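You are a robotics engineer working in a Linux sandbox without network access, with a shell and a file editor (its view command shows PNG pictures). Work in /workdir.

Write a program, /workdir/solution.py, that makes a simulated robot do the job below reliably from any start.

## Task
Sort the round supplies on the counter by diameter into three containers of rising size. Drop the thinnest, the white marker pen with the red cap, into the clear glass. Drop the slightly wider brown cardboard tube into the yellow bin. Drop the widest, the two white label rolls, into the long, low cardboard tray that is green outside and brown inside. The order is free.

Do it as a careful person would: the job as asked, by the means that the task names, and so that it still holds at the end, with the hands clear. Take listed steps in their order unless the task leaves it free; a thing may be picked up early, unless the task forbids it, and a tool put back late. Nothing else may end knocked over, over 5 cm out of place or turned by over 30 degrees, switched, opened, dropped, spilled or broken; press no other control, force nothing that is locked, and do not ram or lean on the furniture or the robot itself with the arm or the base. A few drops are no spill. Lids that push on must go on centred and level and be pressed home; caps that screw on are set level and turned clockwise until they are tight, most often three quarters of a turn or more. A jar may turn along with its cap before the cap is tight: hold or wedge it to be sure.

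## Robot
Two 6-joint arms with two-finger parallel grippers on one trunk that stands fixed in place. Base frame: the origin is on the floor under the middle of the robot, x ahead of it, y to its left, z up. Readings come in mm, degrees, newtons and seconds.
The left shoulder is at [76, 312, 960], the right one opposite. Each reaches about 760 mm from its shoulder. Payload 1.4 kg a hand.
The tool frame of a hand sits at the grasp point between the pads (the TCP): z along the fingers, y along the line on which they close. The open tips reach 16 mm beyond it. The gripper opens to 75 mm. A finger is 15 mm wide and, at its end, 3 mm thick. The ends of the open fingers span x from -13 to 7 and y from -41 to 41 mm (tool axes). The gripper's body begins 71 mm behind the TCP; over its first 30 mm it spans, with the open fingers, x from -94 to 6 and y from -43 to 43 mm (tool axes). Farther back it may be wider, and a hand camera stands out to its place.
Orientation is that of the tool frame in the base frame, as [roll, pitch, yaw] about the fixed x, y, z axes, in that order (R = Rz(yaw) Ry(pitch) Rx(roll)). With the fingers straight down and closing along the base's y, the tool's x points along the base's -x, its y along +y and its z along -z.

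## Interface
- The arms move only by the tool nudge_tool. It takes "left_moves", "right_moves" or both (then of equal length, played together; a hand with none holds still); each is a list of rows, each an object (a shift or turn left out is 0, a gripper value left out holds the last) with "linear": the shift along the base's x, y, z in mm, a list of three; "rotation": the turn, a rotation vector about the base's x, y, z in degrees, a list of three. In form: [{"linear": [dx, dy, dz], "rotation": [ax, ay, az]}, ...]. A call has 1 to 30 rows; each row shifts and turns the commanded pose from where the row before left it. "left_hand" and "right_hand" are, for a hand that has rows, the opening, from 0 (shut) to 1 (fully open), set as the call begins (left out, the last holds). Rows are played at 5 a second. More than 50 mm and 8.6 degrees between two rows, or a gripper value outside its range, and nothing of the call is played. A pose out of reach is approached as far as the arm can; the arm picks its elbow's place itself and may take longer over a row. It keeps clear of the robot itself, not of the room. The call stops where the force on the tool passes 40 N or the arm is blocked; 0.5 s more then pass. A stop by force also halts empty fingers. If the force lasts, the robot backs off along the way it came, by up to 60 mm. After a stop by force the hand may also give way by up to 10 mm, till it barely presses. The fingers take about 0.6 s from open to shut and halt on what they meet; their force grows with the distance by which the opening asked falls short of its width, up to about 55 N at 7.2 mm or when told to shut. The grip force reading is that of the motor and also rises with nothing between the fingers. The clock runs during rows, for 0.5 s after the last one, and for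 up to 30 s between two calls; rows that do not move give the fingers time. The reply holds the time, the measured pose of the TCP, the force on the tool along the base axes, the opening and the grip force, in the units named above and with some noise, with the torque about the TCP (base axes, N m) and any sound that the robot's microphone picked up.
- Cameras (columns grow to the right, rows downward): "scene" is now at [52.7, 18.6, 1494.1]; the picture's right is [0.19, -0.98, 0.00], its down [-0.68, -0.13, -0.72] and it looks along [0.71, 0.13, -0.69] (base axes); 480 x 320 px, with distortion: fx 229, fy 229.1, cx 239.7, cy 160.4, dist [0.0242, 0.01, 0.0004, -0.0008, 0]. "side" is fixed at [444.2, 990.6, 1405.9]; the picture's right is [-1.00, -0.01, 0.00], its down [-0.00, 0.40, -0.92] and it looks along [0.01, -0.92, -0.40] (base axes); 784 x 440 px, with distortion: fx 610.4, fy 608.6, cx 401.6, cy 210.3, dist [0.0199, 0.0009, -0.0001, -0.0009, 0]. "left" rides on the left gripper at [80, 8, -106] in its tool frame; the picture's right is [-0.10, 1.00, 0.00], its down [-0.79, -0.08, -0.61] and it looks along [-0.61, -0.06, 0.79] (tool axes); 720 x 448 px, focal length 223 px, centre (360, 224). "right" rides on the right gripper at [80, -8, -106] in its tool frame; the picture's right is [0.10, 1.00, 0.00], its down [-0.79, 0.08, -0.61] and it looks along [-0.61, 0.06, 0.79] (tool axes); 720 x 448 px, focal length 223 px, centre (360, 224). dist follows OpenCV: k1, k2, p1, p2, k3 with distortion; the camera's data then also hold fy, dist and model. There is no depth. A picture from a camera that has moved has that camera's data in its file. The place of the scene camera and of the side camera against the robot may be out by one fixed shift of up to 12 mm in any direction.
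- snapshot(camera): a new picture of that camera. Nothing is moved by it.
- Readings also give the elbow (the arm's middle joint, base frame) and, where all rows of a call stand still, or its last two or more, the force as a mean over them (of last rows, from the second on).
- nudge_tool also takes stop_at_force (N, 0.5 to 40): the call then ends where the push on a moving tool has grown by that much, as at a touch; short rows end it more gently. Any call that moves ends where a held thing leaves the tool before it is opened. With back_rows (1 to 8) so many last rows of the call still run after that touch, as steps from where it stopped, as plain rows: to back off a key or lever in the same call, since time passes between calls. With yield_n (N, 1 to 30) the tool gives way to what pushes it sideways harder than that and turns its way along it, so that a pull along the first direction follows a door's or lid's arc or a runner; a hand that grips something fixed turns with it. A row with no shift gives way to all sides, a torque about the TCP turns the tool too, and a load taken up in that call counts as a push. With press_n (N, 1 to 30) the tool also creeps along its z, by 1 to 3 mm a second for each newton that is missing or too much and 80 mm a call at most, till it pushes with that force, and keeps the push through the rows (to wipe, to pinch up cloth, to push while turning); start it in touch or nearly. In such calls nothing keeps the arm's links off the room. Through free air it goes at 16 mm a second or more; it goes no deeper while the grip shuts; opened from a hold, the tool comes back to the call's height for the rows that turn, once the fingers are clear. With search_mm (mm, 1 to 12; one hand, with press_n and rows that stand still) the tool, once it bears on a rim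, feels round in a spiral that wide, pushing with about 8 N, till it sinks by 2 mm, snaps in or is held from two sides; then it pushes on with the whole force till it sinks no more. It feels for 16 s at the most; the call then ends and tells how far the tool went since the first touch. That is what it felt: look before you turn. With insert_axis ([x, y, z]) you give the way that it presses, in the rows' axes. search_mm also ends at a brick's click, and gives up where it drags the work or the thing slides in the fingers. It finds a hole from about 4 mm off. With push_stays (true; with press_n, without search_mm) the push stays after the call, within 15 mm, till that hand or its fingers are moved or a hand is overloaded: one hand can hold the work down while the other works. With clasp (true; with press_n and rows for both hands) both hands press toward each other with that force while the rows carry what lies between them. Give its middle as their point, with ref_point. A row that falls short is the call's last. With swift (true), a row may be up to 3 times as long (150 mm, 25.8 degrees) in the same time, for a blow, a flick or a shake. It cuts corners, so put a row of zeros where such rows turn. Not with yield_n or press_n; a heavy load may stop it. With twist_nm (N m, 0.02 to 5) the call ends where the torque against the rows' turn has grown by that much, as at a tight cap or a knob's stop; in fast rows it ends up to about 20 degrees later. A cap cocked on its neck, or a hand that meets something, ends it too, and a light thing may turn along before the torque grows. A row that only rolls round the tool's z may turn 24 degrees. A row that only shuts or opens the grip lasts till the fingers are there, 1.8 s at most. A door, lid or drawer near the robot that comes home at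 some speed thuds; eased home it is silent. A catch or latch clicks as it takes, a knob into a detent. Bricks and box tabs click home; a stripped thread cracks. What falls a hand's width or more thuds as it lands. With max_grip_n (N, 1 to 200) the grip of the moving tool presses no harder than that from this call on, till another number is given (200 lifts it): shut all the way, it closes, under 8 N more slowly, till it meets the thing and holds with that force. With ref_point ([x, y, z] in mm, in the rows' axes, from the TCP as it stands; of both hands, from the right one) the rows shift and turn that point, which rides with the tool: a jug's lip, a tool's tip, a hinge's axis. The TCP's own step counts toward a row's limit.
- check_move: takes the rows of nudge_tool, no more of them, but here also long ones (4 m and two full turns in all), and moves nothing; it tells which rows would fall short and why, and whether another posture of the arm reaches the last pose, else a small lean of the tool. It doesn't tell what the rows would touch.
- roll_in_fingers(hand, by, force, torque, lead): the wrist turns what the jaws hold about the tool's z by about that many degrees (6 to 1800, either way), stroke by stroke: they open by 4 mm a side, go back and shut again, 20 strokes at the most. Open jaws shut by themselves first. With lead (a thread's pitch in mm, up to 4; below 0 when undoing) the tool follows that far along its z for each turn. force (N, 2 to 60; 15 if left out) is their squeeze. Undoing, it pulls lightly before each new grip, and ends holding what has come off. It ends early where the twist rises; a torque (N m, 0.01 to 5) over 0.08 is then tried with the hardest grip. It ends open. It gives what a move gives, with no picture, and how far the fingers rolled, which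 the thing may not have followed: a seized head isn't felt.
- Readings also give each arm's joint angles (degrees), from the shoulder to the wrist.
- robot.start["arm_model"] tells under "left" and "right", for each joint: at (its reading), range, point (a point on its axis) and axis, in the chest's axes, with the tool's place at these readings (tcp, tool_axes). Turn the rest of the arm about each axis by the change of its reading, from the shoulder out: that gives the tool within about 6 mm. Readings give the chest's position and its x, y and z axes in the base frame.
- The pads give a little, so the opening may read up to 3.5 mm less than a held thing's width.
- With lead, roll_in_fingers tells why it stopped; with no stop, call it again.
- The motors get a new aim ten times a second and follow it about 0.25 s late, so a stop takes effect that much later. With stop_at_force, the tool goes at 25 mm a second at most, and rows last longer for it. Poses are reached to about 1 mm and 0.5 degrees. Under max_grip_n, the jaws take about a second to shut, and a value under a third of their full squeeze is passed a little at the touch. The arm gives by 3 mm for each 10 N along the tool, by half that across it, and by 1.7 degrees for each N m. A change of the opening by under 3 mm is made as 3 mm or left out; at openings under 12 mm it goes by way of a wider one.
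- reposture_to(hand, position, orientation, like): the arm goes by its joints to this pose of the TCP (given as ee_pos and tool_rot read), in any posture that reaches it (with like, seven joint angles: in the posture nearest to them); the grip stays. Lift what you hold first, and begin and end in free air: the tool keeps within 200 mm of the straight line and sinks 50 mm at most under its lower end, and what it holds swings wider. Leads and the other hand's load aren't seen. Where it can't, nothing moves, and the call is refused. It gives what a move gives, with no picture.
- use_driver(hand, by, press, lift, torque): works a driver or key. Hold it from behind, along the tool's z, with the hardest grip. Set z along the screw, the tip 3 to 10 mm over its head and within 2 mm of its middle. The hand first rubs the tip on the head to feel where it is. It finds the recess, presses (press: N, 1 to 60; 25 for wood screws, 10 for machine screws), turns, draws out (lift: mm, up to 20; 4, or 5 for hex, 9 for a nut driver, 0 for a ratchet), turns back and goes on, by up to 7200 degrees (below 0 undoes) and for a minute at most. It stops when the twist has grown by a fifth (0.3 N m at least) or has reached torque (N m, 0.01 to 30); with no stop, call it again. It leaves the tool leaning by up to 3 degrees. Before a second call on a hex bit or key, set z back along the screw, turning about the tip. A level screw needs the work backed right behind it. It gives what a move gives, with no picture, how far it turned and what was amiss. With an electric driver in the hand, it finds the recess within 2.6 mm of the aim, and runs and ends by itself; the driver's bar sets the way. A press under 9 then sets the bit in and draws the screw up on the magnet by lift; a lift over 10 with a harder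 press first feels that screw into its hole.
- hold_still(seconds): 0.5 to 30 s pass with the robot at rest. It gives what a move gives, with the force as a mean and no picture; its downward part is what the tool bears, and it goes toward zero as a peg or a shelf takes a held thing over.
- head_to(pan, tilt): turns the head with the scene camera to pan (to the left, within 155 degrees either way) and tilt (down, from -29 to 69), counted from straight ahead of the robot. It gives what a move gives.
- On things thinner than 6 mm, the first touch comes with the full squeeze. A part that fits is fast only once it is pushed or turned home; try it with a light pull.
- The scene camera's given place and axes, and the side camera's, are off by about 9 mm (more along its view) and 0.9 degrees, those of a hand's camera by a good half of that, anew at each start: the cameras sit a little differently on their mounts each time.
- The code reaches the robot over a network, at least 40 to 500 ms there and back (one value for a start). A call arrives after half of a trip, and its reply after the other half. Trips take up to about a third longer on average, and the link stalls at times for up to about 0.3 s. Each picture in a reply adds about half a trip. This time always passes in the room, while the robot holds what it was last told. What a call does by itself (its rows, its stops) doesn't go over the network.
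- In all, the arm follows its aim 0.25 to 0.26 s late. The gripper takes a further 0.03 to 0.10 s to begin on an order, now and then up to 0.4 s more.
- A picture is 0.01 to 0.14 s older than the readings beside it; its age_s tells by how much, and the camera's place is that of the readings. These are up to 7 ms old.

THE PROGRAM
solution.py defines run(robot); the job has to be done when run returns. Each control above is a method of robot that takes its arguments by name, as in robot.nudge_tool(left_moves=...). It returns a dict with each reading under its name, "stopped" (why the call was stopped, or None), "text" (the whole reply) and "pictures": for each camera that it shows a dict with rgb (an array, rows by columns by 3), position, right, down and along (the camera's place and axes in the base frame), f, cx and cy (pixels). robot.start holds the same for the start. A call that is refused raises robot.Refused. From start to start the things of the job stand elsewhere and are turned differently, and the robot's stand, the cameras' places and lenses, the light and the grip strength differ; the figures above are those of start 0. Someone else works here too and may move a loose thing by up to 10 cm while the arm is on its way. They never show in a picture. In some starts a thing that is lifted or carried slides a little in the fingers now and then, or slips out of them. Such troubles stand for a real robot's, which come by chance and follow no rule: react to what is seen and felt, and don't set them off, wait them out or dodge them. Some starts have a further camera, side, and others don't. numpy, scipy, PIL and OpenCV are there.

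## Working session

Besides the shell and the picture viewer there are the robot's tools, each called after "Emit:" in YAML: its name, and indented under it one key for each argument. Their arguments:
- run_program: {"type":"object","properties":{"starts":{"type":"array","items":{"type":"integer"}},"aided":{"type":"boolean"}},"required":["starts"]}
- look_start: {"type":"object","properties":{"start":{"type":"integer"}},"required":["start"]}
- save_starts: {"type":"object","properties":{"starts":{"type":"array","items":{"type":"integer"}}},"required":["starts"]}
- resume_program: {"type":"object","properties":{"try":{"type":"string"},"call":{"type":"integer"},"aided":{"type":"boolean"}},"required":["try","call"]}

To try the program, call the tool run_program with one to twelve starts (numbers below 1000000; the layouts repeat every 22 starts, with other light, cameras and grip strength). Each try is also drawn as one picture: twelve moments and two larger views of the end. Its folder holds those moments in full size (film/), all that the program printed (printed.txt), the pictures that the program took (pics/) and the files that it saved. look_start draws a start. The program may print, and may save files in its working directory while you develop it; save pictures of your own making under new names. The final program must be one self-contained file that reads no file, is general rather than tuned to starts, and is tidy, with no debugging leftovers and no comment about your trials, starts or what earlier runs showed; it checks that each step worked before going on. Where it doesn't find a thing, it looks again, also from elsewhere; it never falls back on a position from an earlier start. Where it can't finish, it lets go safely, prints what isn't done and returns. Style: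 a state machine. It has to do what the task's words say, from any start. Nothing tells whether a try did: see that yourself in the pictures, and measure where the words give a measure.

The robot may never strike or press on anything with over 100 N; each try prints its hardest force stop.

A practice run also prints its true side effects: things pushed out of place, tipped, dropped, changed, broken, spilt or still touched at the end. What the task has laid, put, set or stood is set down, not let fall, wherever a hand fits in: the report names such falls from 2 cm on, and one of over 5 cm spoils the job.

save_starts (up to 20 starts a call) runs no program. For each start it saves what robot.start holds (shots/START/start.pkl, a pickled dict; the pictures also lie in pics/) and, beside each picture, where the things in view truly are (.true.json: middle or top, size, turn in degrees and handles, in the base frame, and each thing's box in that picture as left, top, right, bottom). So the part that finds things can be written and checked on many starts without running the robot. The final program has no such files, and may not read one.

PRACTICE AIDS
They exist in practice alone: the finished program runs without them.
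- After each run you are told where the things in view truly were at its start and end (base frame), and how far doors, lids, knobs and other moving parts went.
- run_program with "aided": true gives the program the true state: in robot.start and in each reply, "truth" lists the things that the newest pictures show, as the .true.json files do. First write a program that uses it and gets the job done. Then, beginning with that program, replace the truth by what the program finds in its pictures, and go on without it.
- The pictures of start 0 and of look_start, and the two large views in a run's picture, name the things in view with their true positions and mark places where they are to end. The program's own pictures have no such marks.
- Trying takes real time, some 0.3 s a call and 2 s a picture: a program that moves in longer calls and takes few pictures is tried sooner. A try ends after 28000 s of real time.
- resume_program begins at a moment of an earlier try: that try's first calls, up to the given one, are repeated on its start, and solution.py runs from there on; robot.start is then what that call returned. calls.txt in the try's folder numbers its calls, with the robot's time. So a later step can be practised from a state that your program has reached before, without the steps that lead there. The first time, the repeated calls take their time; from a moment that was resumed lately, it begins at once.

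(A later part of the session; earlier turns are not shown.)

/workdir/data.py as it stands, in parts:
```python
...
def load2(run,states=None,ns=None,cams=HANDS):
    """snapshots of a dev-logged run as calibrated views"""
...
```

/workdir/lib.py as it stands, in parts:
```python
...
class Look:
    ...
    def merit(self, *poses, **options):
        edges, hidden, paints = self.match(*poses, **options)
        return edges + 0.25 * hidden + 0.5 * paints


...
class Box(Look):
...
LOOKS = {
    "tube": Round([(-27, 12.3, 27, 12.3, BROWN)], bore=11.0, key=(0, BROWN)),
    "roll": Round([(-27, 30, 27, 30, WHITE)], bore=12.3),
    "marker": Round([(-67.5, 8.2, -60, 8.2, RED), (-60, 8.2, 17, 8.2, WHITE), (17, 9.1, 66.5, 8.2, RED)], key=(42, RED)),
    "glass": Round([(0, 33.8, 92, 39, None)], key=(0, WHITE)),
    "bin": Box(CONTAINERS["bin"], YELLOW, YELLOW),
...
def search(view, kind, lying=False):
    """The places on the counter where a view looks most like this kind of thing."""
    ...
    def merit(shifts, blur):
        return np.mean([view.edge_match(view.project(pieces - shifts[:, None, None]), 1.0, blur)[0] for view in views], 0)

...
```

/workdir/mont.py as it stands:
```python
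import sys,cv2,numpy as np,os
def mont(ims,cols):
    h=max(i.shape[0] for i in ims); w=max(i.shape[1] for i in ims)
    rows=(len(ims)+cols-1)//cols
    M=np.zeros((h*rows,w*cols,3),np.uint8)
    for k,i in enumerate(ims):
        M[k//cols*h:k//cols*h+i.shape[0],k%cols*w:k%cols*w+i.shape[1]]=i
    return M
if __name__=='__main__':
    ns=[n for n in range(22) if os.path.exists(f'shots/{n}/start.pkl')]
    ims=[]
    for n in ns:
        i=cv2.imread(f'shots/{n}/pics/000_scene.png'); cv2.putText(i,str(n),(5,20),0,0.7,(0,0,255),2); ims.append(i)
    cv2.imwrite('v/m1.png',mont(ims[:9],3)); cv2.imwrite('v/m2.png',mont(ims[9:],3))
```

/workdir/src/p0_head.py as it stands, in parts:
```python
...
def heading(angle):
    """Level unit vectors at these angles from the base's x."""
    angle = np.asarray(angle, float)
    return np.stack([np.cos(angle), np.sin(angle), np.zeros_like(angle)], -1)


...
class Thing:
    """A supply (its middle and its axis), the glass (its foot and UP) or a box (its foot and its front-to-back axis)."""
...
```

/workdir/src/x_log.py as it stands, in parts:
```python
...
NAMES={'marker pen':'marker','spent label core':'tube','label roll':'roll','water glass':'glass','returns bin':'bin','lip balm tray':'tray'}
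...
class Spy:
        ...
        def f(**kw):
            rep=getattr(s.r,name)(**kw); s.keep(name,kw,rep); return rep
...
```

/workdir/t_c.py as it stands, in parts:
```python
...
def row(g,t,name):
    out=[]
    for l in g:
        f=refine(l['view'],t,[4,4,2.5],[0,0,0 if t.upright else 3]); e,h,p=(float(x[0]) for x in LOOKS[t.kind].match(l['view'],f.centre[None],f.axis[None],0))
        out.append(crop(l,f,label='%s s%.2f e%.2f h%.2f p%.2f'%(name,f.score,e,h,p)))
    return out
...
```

Emit:
run_program:
  starts: [0,1,2,4,5,6]
  aided: true

```text
start 0: the program ran to its end; ended at 378 s after 186 calls; force stops 0; side effects: none; picture: runs/014_start0/film.png
truly, at the start (base frame, mm): marker pen middle [548.0, 331.0, 869.0], turned 165.0 degrees; water glass middle [640.0, 154.0, 906.0], turned -169.0 degrees; spent label core middle [437.0, 35.0, 887.0], turned 108.0 degrees; returns bin middle [640.0, -10.0, 902.0], turned -90.0 degrees; label roll middle [453.0, -154.0, 887.0], turned 60.0 degrees; lip balm tray top [605.0, -286.0, 862.0], turned -89.0 degrees; label roll middle [453.0, -44.0, 887.0], turned -15.0 degrees; lip balm tray middle [605.0, -286.0, 890.0], turned -89.0 degrees; cash box key middle [722.0, -480.0, 946.0], turned to 0.0 degrees (shut 0.0, open 90.0); top supply chest drawer middle [744.0, -370.0, 744.0], slid to 0.0 (shut 0.0, open 615.0); stock card middle [820.0, -280.0, 860.0], turned -90.0 degrees; mint lip balm middle [750.0, 655.0, 877.0], turned -85.0 degrees; lemon swirl lid middle [750.0, 540.0, 883.0], turned -90.0 degrees; cash box middle [790.0, -480.0, 897.0], turned -90.0 degrees; cash box lid middle [787.0, -480.0, 950.0], turned to -0.0 degrees (shut 0.0, open 105.0); mint swirl lid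 middle [750.0, 465.0, 883.0], turned -90.0 degrees
truly, at the end (base frame, mm): marker pen middle [623.0, 168.0, 938.0], turned 162.0 degrees; water glass middle [640.0, 154.0, 906.0], turned -169.0 degrees; spent label core middle [652.0, -24.0, 875.0], turned 78.0 degrees; returns bin middle [640.0, -11.0, 902.0], turned -90.0 degrees; label roll middle [605.0, -221.0, 890.0], turned 41.0 degrees; lip balm tray top [605.0, -286.0, 862.0], turned -89.0 degrees; label roll middle [610.0, -357.0, 890.0], turned -49.0 degrees; lip balm tray middle [605.0, -286.0, 890.0], turned -89.0 degrees; cash box key middle [722.0, -480.0, 946.0], turned to 0.0 degrees (shut 0.0, open 90.0); price checker switch middle [706.0, 338.0, 899.0], turned to 12.0 degrees (shut -12.0, open 12.0); void key middle [706.0, 260.0, 898.0], slid to -0.0 (shut 0.0, open 3.0); mint swirl lid middle [750.0, 465.0, 883.0], turned -90.0 degrees; mint lip balm tester middle [750.0, 465.0, 866.0], turned -90.0 degrees; lemon swirl lid middle [750.0, 540.0, 883.0], turned -90.0 degrees; cash box lid middle [787.0, -480.0, 950.0], turned to -0.0 degrees (shut 0.0, open 105.0); clear key middle [706.0, 200.0, 898.0], slid to -0.0 (shut 0.0, open 3.0)
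truly, parts that move: cash box key turns from 0 (shut) to 90 (open) degrees: 0 at the start, 0 to 0 on the way, 0 at the end; top supply chest drawer slides from 0 (shut) to 615 (open) mm: 0 at the start, 0 to 0 on the way, 0 at the end; cash box lid turns from 0 (shut) to 105 (open) degrees: -0 at the start, -0 to -0 on the way, -0 at the end; price checker switch turns from -12 (shut) to 12 (open) degrees: 12 at the start, 12 to 12 on the way, 12 at the end; clear key slides from 0 (shut) to 3 (open) mm: -0 at the start, -0 to -0 on the way, -0 at the end; void key slides from 0 (shut) to 3 (open) mm: -0 at the start, -0 to -0 on the way, -0 at the end; print key slides from 0 (shut) to 3 (open) mm: -0 at the start, -0 to -0 on the way, -0 at the end; right counter cupboard door turns from 0 (shut) to 108 (open) degrees: 0 at the start, 0 to 0 on the way, 0 at the end
The tube slipped out of the fingers.
The roll slipped out of the fingers.
The marker slipped out of the fingers.
Done: all supplies are in their containers.

start 1: the program ran to its end; ended at 696 s after 238 calls; force stops 0; side effects: none; picture: runs/014_start1/film.png
truly, at the start (base frame, mm): marker pen middle [507.0, 261.0, 869.0], turned 88.0 degrees; water glass middle [652.0, 257.0, 906.0], turned 25.0 degrees; spent label core middle [491.0, 99.0, 887.0], turned 132.0 degrees; returns bin middle [690.0, -10.0, 902.0], turned -90.0 degrees; label roll middle [527.0, -257.0, 887.0], turned -22.0 degrees; lip balm tray top [660.0, -280.0, 862.0], turned -90.0 degrees; label roll middle [508.0, -86.0, 887.0], turned -54.0 degrees; lip balm tray middle [660.0, -280.0, 890.0], turned -90.0 degrees; cash box key middle [772.0, -480.0, 946.0], turned to 0.0 degrees (shut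 0.0, open 90.0); top supply chest drawer middle [794.0, -370.0, 744.0], slid to 0.0 (shut 0.0, open 615.0)
truly, at the end (base frame, mm): marker pen middle [657.0, 248.0, 932.0], turned -12.0 degrees; water glass middle [648.0, 257.0, 906.0], turned 27.0 degrees; spent label core middle [672.0, -39.0, 890.0], turned 81.0 degrees; returns bin middle [690.0, -10.0, 902.0], turned -90.0 degrees; label roll middle [661.0, -343.0, 893.0], turned 89.0 degrees; lip balm tray top [658.0, -280.0, 862.0], turned -90.0 degrees; label roll middle [659.0, -212.0, 890.0], turned -79.0 degrees; lip balm tray middle [658.0, -280.0, 890.0], turned -90.0 degrees; cash box key middle [772.0, -480.0, 946.0], turned to 0.0 degrees (shut 0.0, open 90.0); price checker switch middle [756.0, 338.0, 899.0], turned to 12.0 degrees (shut -12.0, open 12.0)
truly, parts that move: cash box key turns from 0 (shut) to 90 (open) degrees: 0 at the start, 0 to 0 on the way, 0 at the end; top supply chest drawer slides from 0 (shut) to 615 (open) mm: 0 at the start, 0 to 0 on the way, 0 at the end; clear key slides from 0 (shut) to 3 (open) mm: -0 at the start, -0 to -0 on the way, -0 at the end; void key slides from 0 (shut) to 3 (open) mm: -0 at the start, -0 to -0 on the way, -0 at the end; price checker switch turns from -12 (shut) to 12 (open) degrees: 12 at the start, 12 to 12 on the way, 12 at the end; print key slides from 0 (shut) to 3 (open) mm: -0 at the start, -0 to -0 on the way, -0 at the end; right counter cupboard door turns from 0 (shut) to 108 (open) degrees: 0 at the start, 0 to 0 on the way, 0 at the end; label printer lid turns from 0 (shut) to 110 (open) degrees: -0 at the start, -0 to -0 on the way, -0 at the end
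The tube slipped out of the fingers.
The roll slipped out of the fingers.
The marker slipped out of the fingers.
Not done: 1 x roll not seen in the tray.

start 2: the program ran to its end; ended at 701 s after 225 calls; force stops 0; side effects: none; picture: runs/014_start2/film.png
truly, at the start (base frame, mm): marker pen middle [499.0, 400.0, 869.0], turned 165.0 degrees; water glass middle [538.0, 292.0, 906.0], turned -127.0 degrees; spent label core middle [385.0, 153.0, 887.0], turned -154.0 degrees; returns bin middle [590.0, 40.0, 902.0], turned -90.0 degrees; label roll middle [431.0, -102.0, 887.0], turned 81.0 degrees; lip balm tray top [560.0, -230.0, 862.0], turned -90.0 degrees; label roll middle [426.0, 7.0, 887.0], turned -168.0 degrees; lip balm tray middle [560.0, -230.0, 890.0], turned -90.0 degrees; cash box key middle [672.0, -430.0, 946.0], turned to 0.0 degrees (shut 0.0, open 90.0); top supply chest drawer middle [694.0, -320.0, 744.0], slid to 0.0 (shut 0.0, open 615.0); cash box middle [740.0, -430.0, 897.0], turned -90.0 degrees; cash box lid middle [737.0, -430.0, 950.0], turned to -0.0 degrees (shut 0.0, open 105.0); stock card middle [770.0, -230.0, 860.0], turned -90.0 degrees; second supply chest drawer middle [694.0, -320.0, 608.0], slid to 0.0 (shut 0.0, open 615.0); lemon swirl lid middle [700.0, 590.0, 883.0], turned -90.0 degrees; mint lip balm middle [700.0, 705.0, 877.0], turned -85.0 degrees
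truly, at the end (base frame, mm): marker pen middle [534.0, 292.0, 940.0], turned -156.0 degrees; water glass middle [538.0, 292.0, 906.0], turned -127.0 degrees; spent label core middle [586.0, 45.0, 875.0], turned -100.0 degrees; returns bin middle [590.0, 40.0, 902.0], turned -90.0 degrees; label roll middle [556.0, -106.0, 892.0], turned -100.0 degrees; lip balm tray top [559.0, -229.0, 862.0], turned -90.0 degrees; label roll middle [558.0, -299.0, 890.0], turned 160.0 degrees; cash box key middle [672.0, -430.0, 946.0], turned to 0.0 degrees (shut 0.0, open 90.0); lip balm tray middle [559.0, -229.0, 890.0], turned -90.0 degrees; price checker switch middle [656.0, 388.0, 899.0], turned to 12.0 degrees (shut -12.0, open 12.0); void key middle [656.0, 310.0, 898.0], slid to -0.0 (shut 0.0, open 3.0); clear key middle [656.0, 250.0, 898.0], slid to -0.0 (shut 0.0, open 3.0); cash box lid middle [737.0, -430.0, 950.0], turned to -0.0 degrees (shut 0.0, open 105.0); mint swirl lid middle [700.0, 515.0, 883.0], turned -90.0 degrees; cash box middle [740.0, -430.0, 897.0], turned -90.0 degrees; lemon swirl lid middle [700.0, 590.0, 883.0], turned -90.0 degrees
truly, parts that move: cash box key turns from 0 (shut) to 90 (open) degrees: 0 at the start, 0 to 0 on the way, 0 at the end; top supply chest drawer slides from 0 (shut) to 615 (open) mm: 0 at the start, 0 to 0 on the way, 0 at the end; cash box lid turns from 0 (shut) to 105 (open) degrees: -0 at the start, -0 to -0 on the way, -0 at the end; second supply chest drawer slides from 0 (shut) to 615 (open) mm: 0 at the start, 0 to 0 on the way, 0 at the end; price checker switch turns from -12 (shut) to 12 (open) degrees: 12 at the start, 12 to 12 on the way, 12 at the end; clear key slides from 0 (shut) to 3 (open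) mm: -0 at the start, -0 to -0 on the way, -0 at the end; void key slides from 0 (shut) to 3 (open) mm: -0 at the start, -0 to -0 on the way, -0 at the end; print key slides from 0 (shut) to 3 (open) mm: -0 at the start, -0 to -0 on the way, -0 at the end
The tube slipped out of the fingers.
The roll slipped out of the fingers.
The marker slipped out of the fingers.
Not done: 1 x roll not seen in the tray.

start 4: the program ran to its end; ended at 353 s after 182 calls; force stops 0; side effects: none; picture: runs/014_start4/film.png
truly, at the start (base frame, mm): marker pen middle [588.0, 249.0, 869.0], turned 172.0 degrees; water glass middle [630.0, 146.0, 906.0], turned 163.0 degrees; spent label core middle [466.0, 98.0, 887.0], turned 35.0 degrees; returns bin middle [640.0, -10.0, 902.0], turned -90.0 degrees; label roll middle [460.0, -205.0, 887.0], turned -48.0 degrees; lip balm tray top [610.0, -280.0, 862.0], turned -90.0 degrees; label roll middle [490.0, -48.0, 887.0], turned 11.0 degrees; lip balm tray middle [610.0, -280.0, 890.0], turned -90.0 degrees; price checker switch middle [706.0, 338.0, 899.0], turned to 12.0 degrees (shut -12.0, open 12.0); void key middle [706.0, 260.0, 898.0], slid to -0.0 (shut 0.0, open 3.0); clear key middle [706.0, 200.0, 898.0], slid to -0.0 (shut 0.0, open 3.0); cash box key middle [722.0, -480.0, 946.0], turned to 0.0 degrees (shut 0.0, open 90.0); top supply chest drawer middle [744.0, -370.0, 744.0], slid to 0.0 (shut 0.0, open 615.0); mint swirl lid middle [750.0, 465.0, 883.0], turned -90.0 degrees; mint lip balm tester middle [750.0, 465.0, 866.0], turned -90.0 degrees; left counter cupboard door middle [479.0, 349.0, 491.0], turned to 0.0 degrees (shut 0.0, open 108.0)
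truly, at the end (base frame, mm): marker pen middle [644.0, 130.0, 937.0], turned 129.0 degrees; water glass middle [630.0, 146.0, 906.0], turned 163.0 degrees; spent label core middle [616.0, -16.0, 890.0], turned 45.0 degrees; returns bin middle [640.0, -10.0, 902.0], turned -90.0 degrees; label roll middle [615.0, -347.0, 890.0], turned -59.0 degrees; lip balm tray top [610.0, -280.0, 862.0], turned -90.0 degrees; label roll middle [615.0, -205.0, 890.0], turned -6.0 degrees; lip balm tray middle [610.0, -280.0, 890.0], turned -90.0 degrees; cash box key middle [722.0, -480.0, 946.0], turned to 0.0 degrees (shut 0.0, open 90.0); price checker switch middle [706.0, 338.0, 899.0], turned to 12.0 degrees (shut -12.0, open 12.0); void key middle [706.0, 260.0, 898.0], slid to -0.0 (shut 0.0, open 3.0); mint swirl lid middle [750.0, 465.0, 883.0], turned -90.0 degrees; mint lip balm tester middle [750.0, 465.0, 866.0], turned -90.0 degrees; cash box lid middle [787.0, -480.0, 950.0], turned to -0.0 degrees (shut 0.0, open 105.0); lemon swirl lid middle [750.0, 540.0, 883.0], turned -90.0 degrees; clear key middle [706.0, 200.0, 898.0], slid to -0.0 (shut 0.0, open 3.0)
truly, parts that move: price checker switch turns from -12 (shut) to 12 (open) degrees: 12 at the start, 12 to 12 on the way, 12 at the end; void key slides from 0 (shut) to 3 (open) mm: -0 at the start, -0 to -0 on the way, -0 at the end; clear key slides from 0 (shut) to 3 (open) mm: -0 at the start, -0 to -0 on the way, -0 at the end; cash box key turns from 0 (shut) to 90 (open) degrees: 0 at the start, 0 to 0 on the way, 0 at the end; top supply chest drawer slides from 0 (shut) to 615 (open) mm: 0 at the start, 0 to 0 on the way, 0 at the end; left counter cupboard door turns from 0 (shut) to 108 (open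) degrees: 0 at the start, 0 to 0 on the way, 0 at the end; cash box lid turns from 0 (shut) to 105 (open) degrees: -0 at the start, -0 to -0 on the way, -0 at the end; print key slides from 0 (shut) to 3 (open) mm: -0 at the start, -0 to -0 on the way, -0 at the end
The tube slipped out of the fingers.
The roll slipped out of the fingers.
The marker slipped out of the fingers.
Done: all supplies are in their containers.

start 5: the program ran to its end; ended at 386 s after 146 calls; force stops 0; side effects: none; picture: runs/014_start5/film.png
truly, at the start (base frame, mm): marker pen middle [510.0, 356.0, 869.0], turned -126.0 degrees; water glass middle [548.0, 224.0, 906.0], turned 175.0 degrees; spent label core middle [433.0, 19.0, 887.0], turned 168.0 degrees; returns bin middle [590.0, 40.0, 902.0], turned -90.0 degrees; label roll middle [409.0, -212.0, 887.0], turned -102.0 degrees; lip balm tray top [560.0, -230.0, 862.0], turned -90.0 degrees; label roll middle [416.0, -85.0, 887.0], turned 168.0 degrees; lip balm tray middle [560.0, -230.0, 890.0], turned -90.0 degrees; top supply chest drawer middle [694.0, -320.0, 744.0], slid to 0.0 (shut 0.0, open 615.0); price checker switch middle [656.0, 388.0, 899.0], turned to 12.0 degrees (shut -12.0, open 12.0); cash box middle [740.0, -430.0, 897.0], turned -90.0 degrees; cash box lid middle [737.0, -430.0, 950.0], turned to -0.0 degrees (shut 0.0, open 105.0); mint swirl lid middle [700.0, 515.0, 883.0], turned -90.0 degrees; mint lip balm tester middle [700.0, 515.0, 866.0], turned -90.0 degrees; lemon swirl lid middle [700.0, 590.0, 883.0], turned -90.0 degrees; lemon lip balm tester middle [700.0, 590.0, 866.0], turned -90.0 degrees
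truly, at the end (base frame, mm): marker pen middle [566.0, 207.0, 960.0], turned -151.0 degrees; water glass middle [548.0, 224.0, 906.0], turned 175.0 degrees; spent label core middle [571.0, 46.0, 875.0], turned 104.0 degrees; returns bin middle [590.0, 40.0, 902.0], turned -90.0 degrees; label roll middle [533.0, -231.0, 892.0], turned -79.0 degrees; lip balm tray top [560.0, -230.0, 862.0], turned -90.0 degrees; label roll middle [556.0, -303.0, 890.0], turned 145.0 degrees; cash box key middle [672.0, -430.0, 946.0], turned to 0.0 degrees (shut 0.0, open 90.0); price checker switch middle [656.0, 388.0, 899.0], turned to 12.0 degrees (shut -12.0, open 12.0); lip balm tray middle [560.0, -230.0, 890.0], turned -90.0 degrees; void key middle [656.0, 310.0, 898.0], slid to -0.0 (shut 0.0, open 3.0); clear key middle [656.0, 250.0, 898.0], slid to -0.0 (shut 0.0, open 3.0); cash box lid middle [737.0, -430.0, 950.0], turned to -0.0 degrees (shut 0.0, open 105.0); mint swirl lid middle [700.0, 515.0, 883.0], turned -90.0 degrees; mint lip balm tester middle [700.0, 515.0, 866.0], turned -90.0 degrees; cash box middle [740.0, -430.0, 897.0], turned -90.0 degrees
truly, parts that move: top supply chest drawer slides from 0 (shut) to 615 (open) mm: 0 at the start, 0 to 0 on the way, 0 at the end; price checker switch turns from -12 (shut) to 12 (open) degrees: 12 at the start, 12 to 12 on the way, 12 at the end; cash box lid turns from 0 (shut) to 105 (open) degrees: -0 at the start, -0 to -0 on the way, -0 at the end; clear key slides from 0 (shut) to 3 (open) mm: -0 at the start, -0 to -0 on the way, -0 at the end; void key slides from 0 (shut) to 3 (open) mm: -0 at the start, -0 to -0 on the way, -0 at the end; print key slides from 0 (shut) to 3 (open) mm: -0 at the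 start, -0 to -0 on the way, -0 at the end; cash box key turns from 0 (shut) to 90 (open) degrees: 0 at the start, 0 to 0 on the way, 0 at the end; label printer lid turns from 0 (shut) to 110 (open) degrees: -0 at the start, -0 to -0 on the way, -0 at the end
The tube slipped out of the fingers.
The roll slipped out of the fingers.
The marker slipped out of the fingers.
Not done: 1 x marker not seen in the glass.

start 6: the program ran to its end; ended at 505 s after 221 calls; force stops 0; side effects: marker on the floor; picture: runs/014_start6/film.png
truly, at the start (base frame, mm): marker pen middle [474.0, 215.0, 869.0], turned -68.0 degrees; water glass middle [580.0, 205.0, 906.0], turned -175.0 degrees; spent label core middle [499.0, -15.0, 887.0], turned -94.0 degrees; returns bin middle [619.0, -1.0, 902.0], turned 177.0 degrees; label roll middle [445.0, -245.0, 887.0], turned 84.0 degrees; lip balm tray top [610.0, -280.0, 862.0], turned -90.0 degrees; label roll middle [461.0, -115.0, 887.0], turned 43.0 degrees; price checker switch middle [706.0, 338.0, 899.0], turned to 12.0 degrees (shut -12.0, open 12.0); void key middle [706.0, 260.0, 898.0], slid to -0.0 (shut 0.0, open 3.0); lip balm tray middle [610.0, -280.0, 890.0], turned -90.0 degrees; clear key middle [706.0, 200.0, 898.0], slid to -0.0 (shut 0.0, open 3.0); mint swirl lid middle [750.0, 465.0, 883.0], turned -90.0 degrees; mint lip balm tester middle [750.0, 465.0, 866.0], turned -90.0 degrees; left counter cupboard door middle [479.0, 349.0, 491.0], turned to 0.0 degrees (shut 0.0, open 108.0); lemon swirl lid middle [750.0, 540.0, 883.0], turned -90.0 degrees; lemon lip balm tester middle [750.0, 540.0, 866.0], turned -90.0 degrees
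truly, at the end (base frame, mm): marker pen middle [336.0, 186.0, 8.0], turned 122.0 degrees; water glass middle [580.0, 205.0, 906.0], turned -175.0 degrees; spent label core middle [648.0, 27.0, 890.0], turned -101.0 degrees; returns bin middle [649.0, 6.0, 902.0], turned 177.0 degrees; label roll middle [615.0, -211.0, 890.0], turned 83.0 degrees; lip balm tray top [610.0, -280.0, 862.0], turned -90.0 degrees; label roll middle [614.0, -348.0, 890.0], turned 29.0 degrees; lip balm tray middle [610.0, -280.0, 890.0], turned -90.0 degrees; cash box key middle [722.0, -480.0, 946.0], turned to 0.0 degrees (shut 0.0, open 90.0); price checker switch middle [706.0, 338.0, 899.0], turned to 12.0 degrees (shut -12.0, open 12.0); void key middle [706.0, 260.0, 898.0], slid to -0.0 (shut 0.0, open 3.0); mint swirl lid middle [750.0, 465.0, 883.0], turned -90.0 degrees; lemon swirl lid middle [750.0, 540.0, 883.0], turned -90.0 degrees; cash box lid middle [787.0, -480.0, 950.0], turned to -0.0 degrees (shut 0.0, open 105.0); clear key middle [706.0, 200.0, 898.0], slid to -0.0 (shut 0.0, open 3.0)
truly, parts that move: price checker switch turns from -12 (shut) to 12 (open) degrees: 12 at the start, 12 to 12 on the way, 12 at the end; void key slides from 0 (shut) to 3 (open) mm: -0 at the start, -0 to -0 on the way, -0 at the end; clear key slides from 0 (shut) to 3 (open) mm: -0 at the start, -0 to -0 on the way, -0 at the end; left counter cupboard door turns from 0 (shut) to 108 (open) degrees: 0 at the start, 0 to 0 on the way, 0 at the end; cash box key turns from 0 (shut) to 90 (open) degrees: 0 at the start, 0 to 0 on the way, 0 at the end; print key slides from 0 (shut) to 3 (open) mm: -0 at the start, -0 to -0 on the way, -0 at the end; cash box lid turns from 0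 (shut) to 105 (open) degrees: -0 at the start, -0 to -0 on the way, -0 at the end; label printer lid turns from 0 (shut) to 110 (open) degrees: -0 at the start, -0 to -0 on the way, -0 at the end
The tube slipped out of the fingers.
The roll slipped out of the fingers.
The marker slipped out of the fingers.
The marker slipped out of the fingers.
Not done: 1 x marker not seen in the glass.
```

```bash
cd /workdir && python rep.py 014 | cut -c1-700; grep -h INJECTED runs/014*/out.txt | cut -c1-100 | paste - - -; grep -n -A45 "INJECTED drop of marker" runs/014_start6/out.txt | cut -c1-250 | head -70
```

```text
014_start0 371s SURVEY CHOOSE APPROACH AIM GRIP LIFT CARRY LET_GO SURVEY CHOOSE APPROACH AIM GRIP LIFT CARRY LET_GO ok ok ok SURVEY CHOOSE APPROACH AIM GRIP LIFT CARRY LET_GO ok SURVEY CHOOSE FINISH | The tube slipped out of the fingers. / The roll slipped out of the fingers. / The marker slipped out of the fingers. / Done: all supplies are in their containers.
     track tube 0.72 roll 0.66 bin 0.43 tray 0.43 marker 0.66 glass 0.49 | min glass 0.35 at 0.33 marker* 0.49 | missing []
014_start1 676s SURVEY CHOOSE APPROACH AIM GRIP LIFT CARRY LET_GO ok SURVEY CHOOSE APPROACH AIM GRIP LIFT CARRY LET_GO SURVEY CHOOSE APPROACH AIM GRIP LIFT CARRY ALIGN LOWER CARRY ALIGN LOWER RELEASE VERIFY SURVEY CHOOSE APPROACH AIM GRIP LIFT CARRY LET_GO SURVEY CHOOSE APPROACH AIM GRIP LIFT CARRY ALIGN LOWER CARRY ALIGN LOWER RELEASE VERIFY SURVEY CHOOSE SURVEY CHOOSE SURVEY CHOOSE FINISH | The tube slipped out of the fingers. / The roll slipped out of the fingers. / The marker slipped out of the fingers. / Not done: 1 x roll not seen in the tray.
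     track tube 0.91 bin 0.48 marker 0.65 roll 0.66 tray 0.41 glass 0.53 | min glass 0.40 at 0.20 marker* 0.34 | missing ["['roll']", "['roll']", "['roll']", "['roll']", "['roll', 'marker']", "['roll']", "['roll']", "['roll']"]
014_start2 680s SURVEY CHOOSE APPROACH AIM GRIP LIFT CARRY LET_GO ok SURVEY CHOOSE APPROACH AIM GRIP LIFT CARRY LET_GO ok SURVEY CHOOSE APPROACH AIM GRIP LIFT CARRY LET_GO ok SURVEY CHOOSE SURVEY CHOOSE SURVEY CHOOSE FINISH | The tube slipped out of the fingers. / The roll slipped out of the fingers. / The marker slipped out of the fingers. / Not done: 1 x roll not seen in the tray.
     track tube 0.83 roll 0.64 bin 0.37 tray 0.36 marker 0.73 glass 0.66 | min glass 0.52 at 0.38 marker* 0.40 | missing ["['roll']", "['roll']", "['roll']", "['roll']", "['roll']", "['roll']", "['roll']", "['roll']"]
014_start4 344s SURVEY CHOOSE APPROACH AIM GRIP LIFT CARRY LET_GO ok SURVEY CHOOSE APPROACH AIM GRIP LIFT CARRY LET_GO ok ok SURVEY CHOOSE APPROACH AIM GRIP LIFT CARRY LET_GO ok SURVEY CHOOSE FINISH | The tube slipped out of the fingers. / The roll slipped out of the fingers. / The marker slipped out of the fingers. / Done: all supplies are in their containers.
     track tube 0.81 roll 0.70 bin 0.44 glass 0.48 tray 0.33 marker 0.65 | min glass 0.33 at 0.07 marker* 0.49 | missing ["['marker']"]
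014_start5 371s SURVEY CHOOSE APPROACH AIM GRIP LIFT CARRY LET_GO SURVEY CHOOSE APPROACH AIM GRIP LIFT CARRY LET_GO ok SURVEY CHOOSE APPROACH AIM GRIP LIFT CARRY LET_GO SURVEY CHOOSE SURVEY CHOOSE SURVEY CHOOSE FINISH | The tube slipped out of the fingers. / The roll slipped out of the fingers. / The marker slipped out of the fingers. / Not done: 1 x marker not seen in the glass.
     track tube 0.81 roll 0.71 bin 0.56 tray 0.36 marker 0.73 | min glass 0.49 roll* 0.53 | missing ["['roll']", "['roll']", "['marker']", "['marker']", "['marker']"]
014_start6 491s SURVEY CHOOSE APPROACH AIM SURVEY CHOOSE APPROACH AIM GRIP LIFT CARRY LET_GO ok SURVEY CHOOSE APPROACH AIM GRIP LIFT CARRY LET_GO ok ok SURVEY CHOOSE APPROACH AIM GRIP LIFT LET_GO SURVEY CHOOSE APPROACH AIM GRIP LIFT CARRY LET_GO SURVEY CHOOSE SURVEY CHOOSE SURVEY CHOOSE FINISH | The tube slipped out of the fingers. / The roll slipped out of the fingers. / The marker slipped out of the fingers. / The marker slipped out of the fingers. / Not done: 1 x marker not seen in the glass.
     bin moved [30  7] by call 17 AIM track tube 0.70 roll 0.47 tray 0.37 bin 0.63 marker 0.78 glass 0.73 | min glass 0.53 at 0.30 | missing ["['marker']", "['marker']", "['marker']"]
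     INJECTED drop of tube at 0.57 [ 537.9    2.  1015.5]	     INJECTED drop of roll at 0.33 [ 495.  -199.6  984.9]	     INJECTED drop of marker at 0.82 [ 596.5  162.9 1025.9]
     INJECTED drop of tube at 0.20 [523.2  81.3 978.1]	     INJECTED drop of roll at 0.68 [ 612.6 -315.7 1001.2]	     INJECTED drop of marker at 0.89 [ 597.9  229.8 1071.7]
     INJECTED drop of tube at 0.38 [436.9 118.6 985.3]	     INJECTED drop of roll at 0.74 [ 516.3 -141.6  995.9]	     INJECTED drop of marker at 0.51 [ 508.2  305.1 1012.3]
     INJECTED drop of tube at 0.07 [466.1  96.7 957. ]	     INJECTED drop of roll at 0.16 [ 481.1 -216.   970. ]	     INJECTED drop of marker at 0.34 [538.  227.4 924. ]
     INJECTED drop of tube at 0.74 [ 541.2   37.1 1029.2]	     INJECTED drop of roll at 0.69 [ 496.6 -261.3  990.9]	     INJECTED drop of marker at 0.68 [ 539.4  231.8 1042.9]
     INJECTED drop of tube at 0.30 [529.1  -6.4 993.2]	     INJECTED drop of roll at 0.40 [ 492.7 -273.9  975.1]	     INJECTED drop of marker at 0.55 [ 516.9  193.9 1009.3]
202:     INJECTED drop of marker at 0.55 [ 516.9  193.9 1009.3]
203-350 LET_GO
204-351 SURVEY
205-     roll* 0.77 [ 1.9  1.  -1.5] | roll* 0.75 [ 0.8  1.  -1.1] | tray 0.74 [3.7 0.5] | tube* 0.69 [ 5.  -0.5 -3.5] | bin 0.67 [ 1.  -0.3] | glass 0.57 [-2.4 -0.1] MISSING ['marker'] cpu 33.5
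206-391 CHOOSE
207-391 SURVEY
208-     roll* 0.76 [ 0.7  0.5 -0.4] | roll* 0.75 [ 0.6  0.8 -0.7] | tray 0.74 [4.  0.6] | tube* 0.68 [ 5.  -0.6 -3.5] | bin 0.67 [ 1.4 -0.2] | glass 0.57 [ 1.4 -0.4] MISSING ['marker'] cpu 34.7
209-440 CHOOSE
210-440 SURVEY
211-     roll* 0.76 [ 1.6  1.2 -1.3] | roll* 0.75 [ 0.9  0.8 -1.2] | tray 0.74 [4.1 1.1] | tube* 0.69 [ 5.3 -1.1 -4.1] | bin 0.67 [ 1.4 -0. ] | glass 0.59 [-4.9 -0.7] MISSING ['marker'] cpu 31.1
212-491 CHOOSE
213-491 FINISH
```

```bash
cd /workdir && cat > t_ly.py <<'EOF'
from t_c import *
ims=[]
for run,kind in (('014_start1','roll'),('014_start2','roll'),('014_start5','roll'),('014_start5','marker')):
    ls=load2('runs/'+run,states=['SURVEY']); g=ls[-10:-6]
    T=[t for l in g for t in l['truth'] if NAMES.get(t['name'])==kind and 'centre' in t and t['centre'][2]>891]
    c=np.array(T[0]['centre']); print(run,T[0])
    best=None
    for a in np.radians(np.arange(0,360,10)):
        t=Thing(kind,c,heading(a)); m=sum(LOOKS[kind].merit(l['view'],c[None],t.axis[None],2)[0] for l in g)
        if best is None or m>best[0]: best=(m,t)
    ims+=row(g,best[1],run[-2:])
    if kind=='roll': print([[round(f.score,2) for f in search(l['view'],kind,True) if np.linalg.norm(f.centre-c)<20] for l in g])
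cv2.imwrite('v/a.png',mont(ims,4))
EOF
python t_ly.py
```

```text
014_start1 {'name': 'label roll', 'centre': [661.0, -343.0, 893.0], 'size': [60.0, 60.0, 54.0], 'yaw': 89.0, 'tilt': 91, 'foot_top_z': [858.0, 927.0]}
[[], [], [], []]
014_start2 {'name': 'label roll', 'centre': [556.0, -106.0, 892.0], 'size': [60.0, 60.0, 54.0], 'yaw': -100.0, 'tilt': 91, 'foot_top_z': [853.0, 932.0]}
[[], [0.49, 0.49], [], []]
014_start5 {'name': 'label roll', 'centre': [533.0, -231.0, 892.0], 'size': [60.0, 60.0, 54.0], 'yaw': -79.0, 'tilt': 91, 'foot_top_z': [851.0, 933.0]}
[[], [0.58, 0.54], [], []]
014_start5 {'name': 'marker pen', 'centre': [566.0, 207.0, 960.0], 'size': [135.0, 20.0, 18.0], 'yaw': -151.0, 'tilt': 162, 'foot_top_z': [947.0, 973.0]}
```

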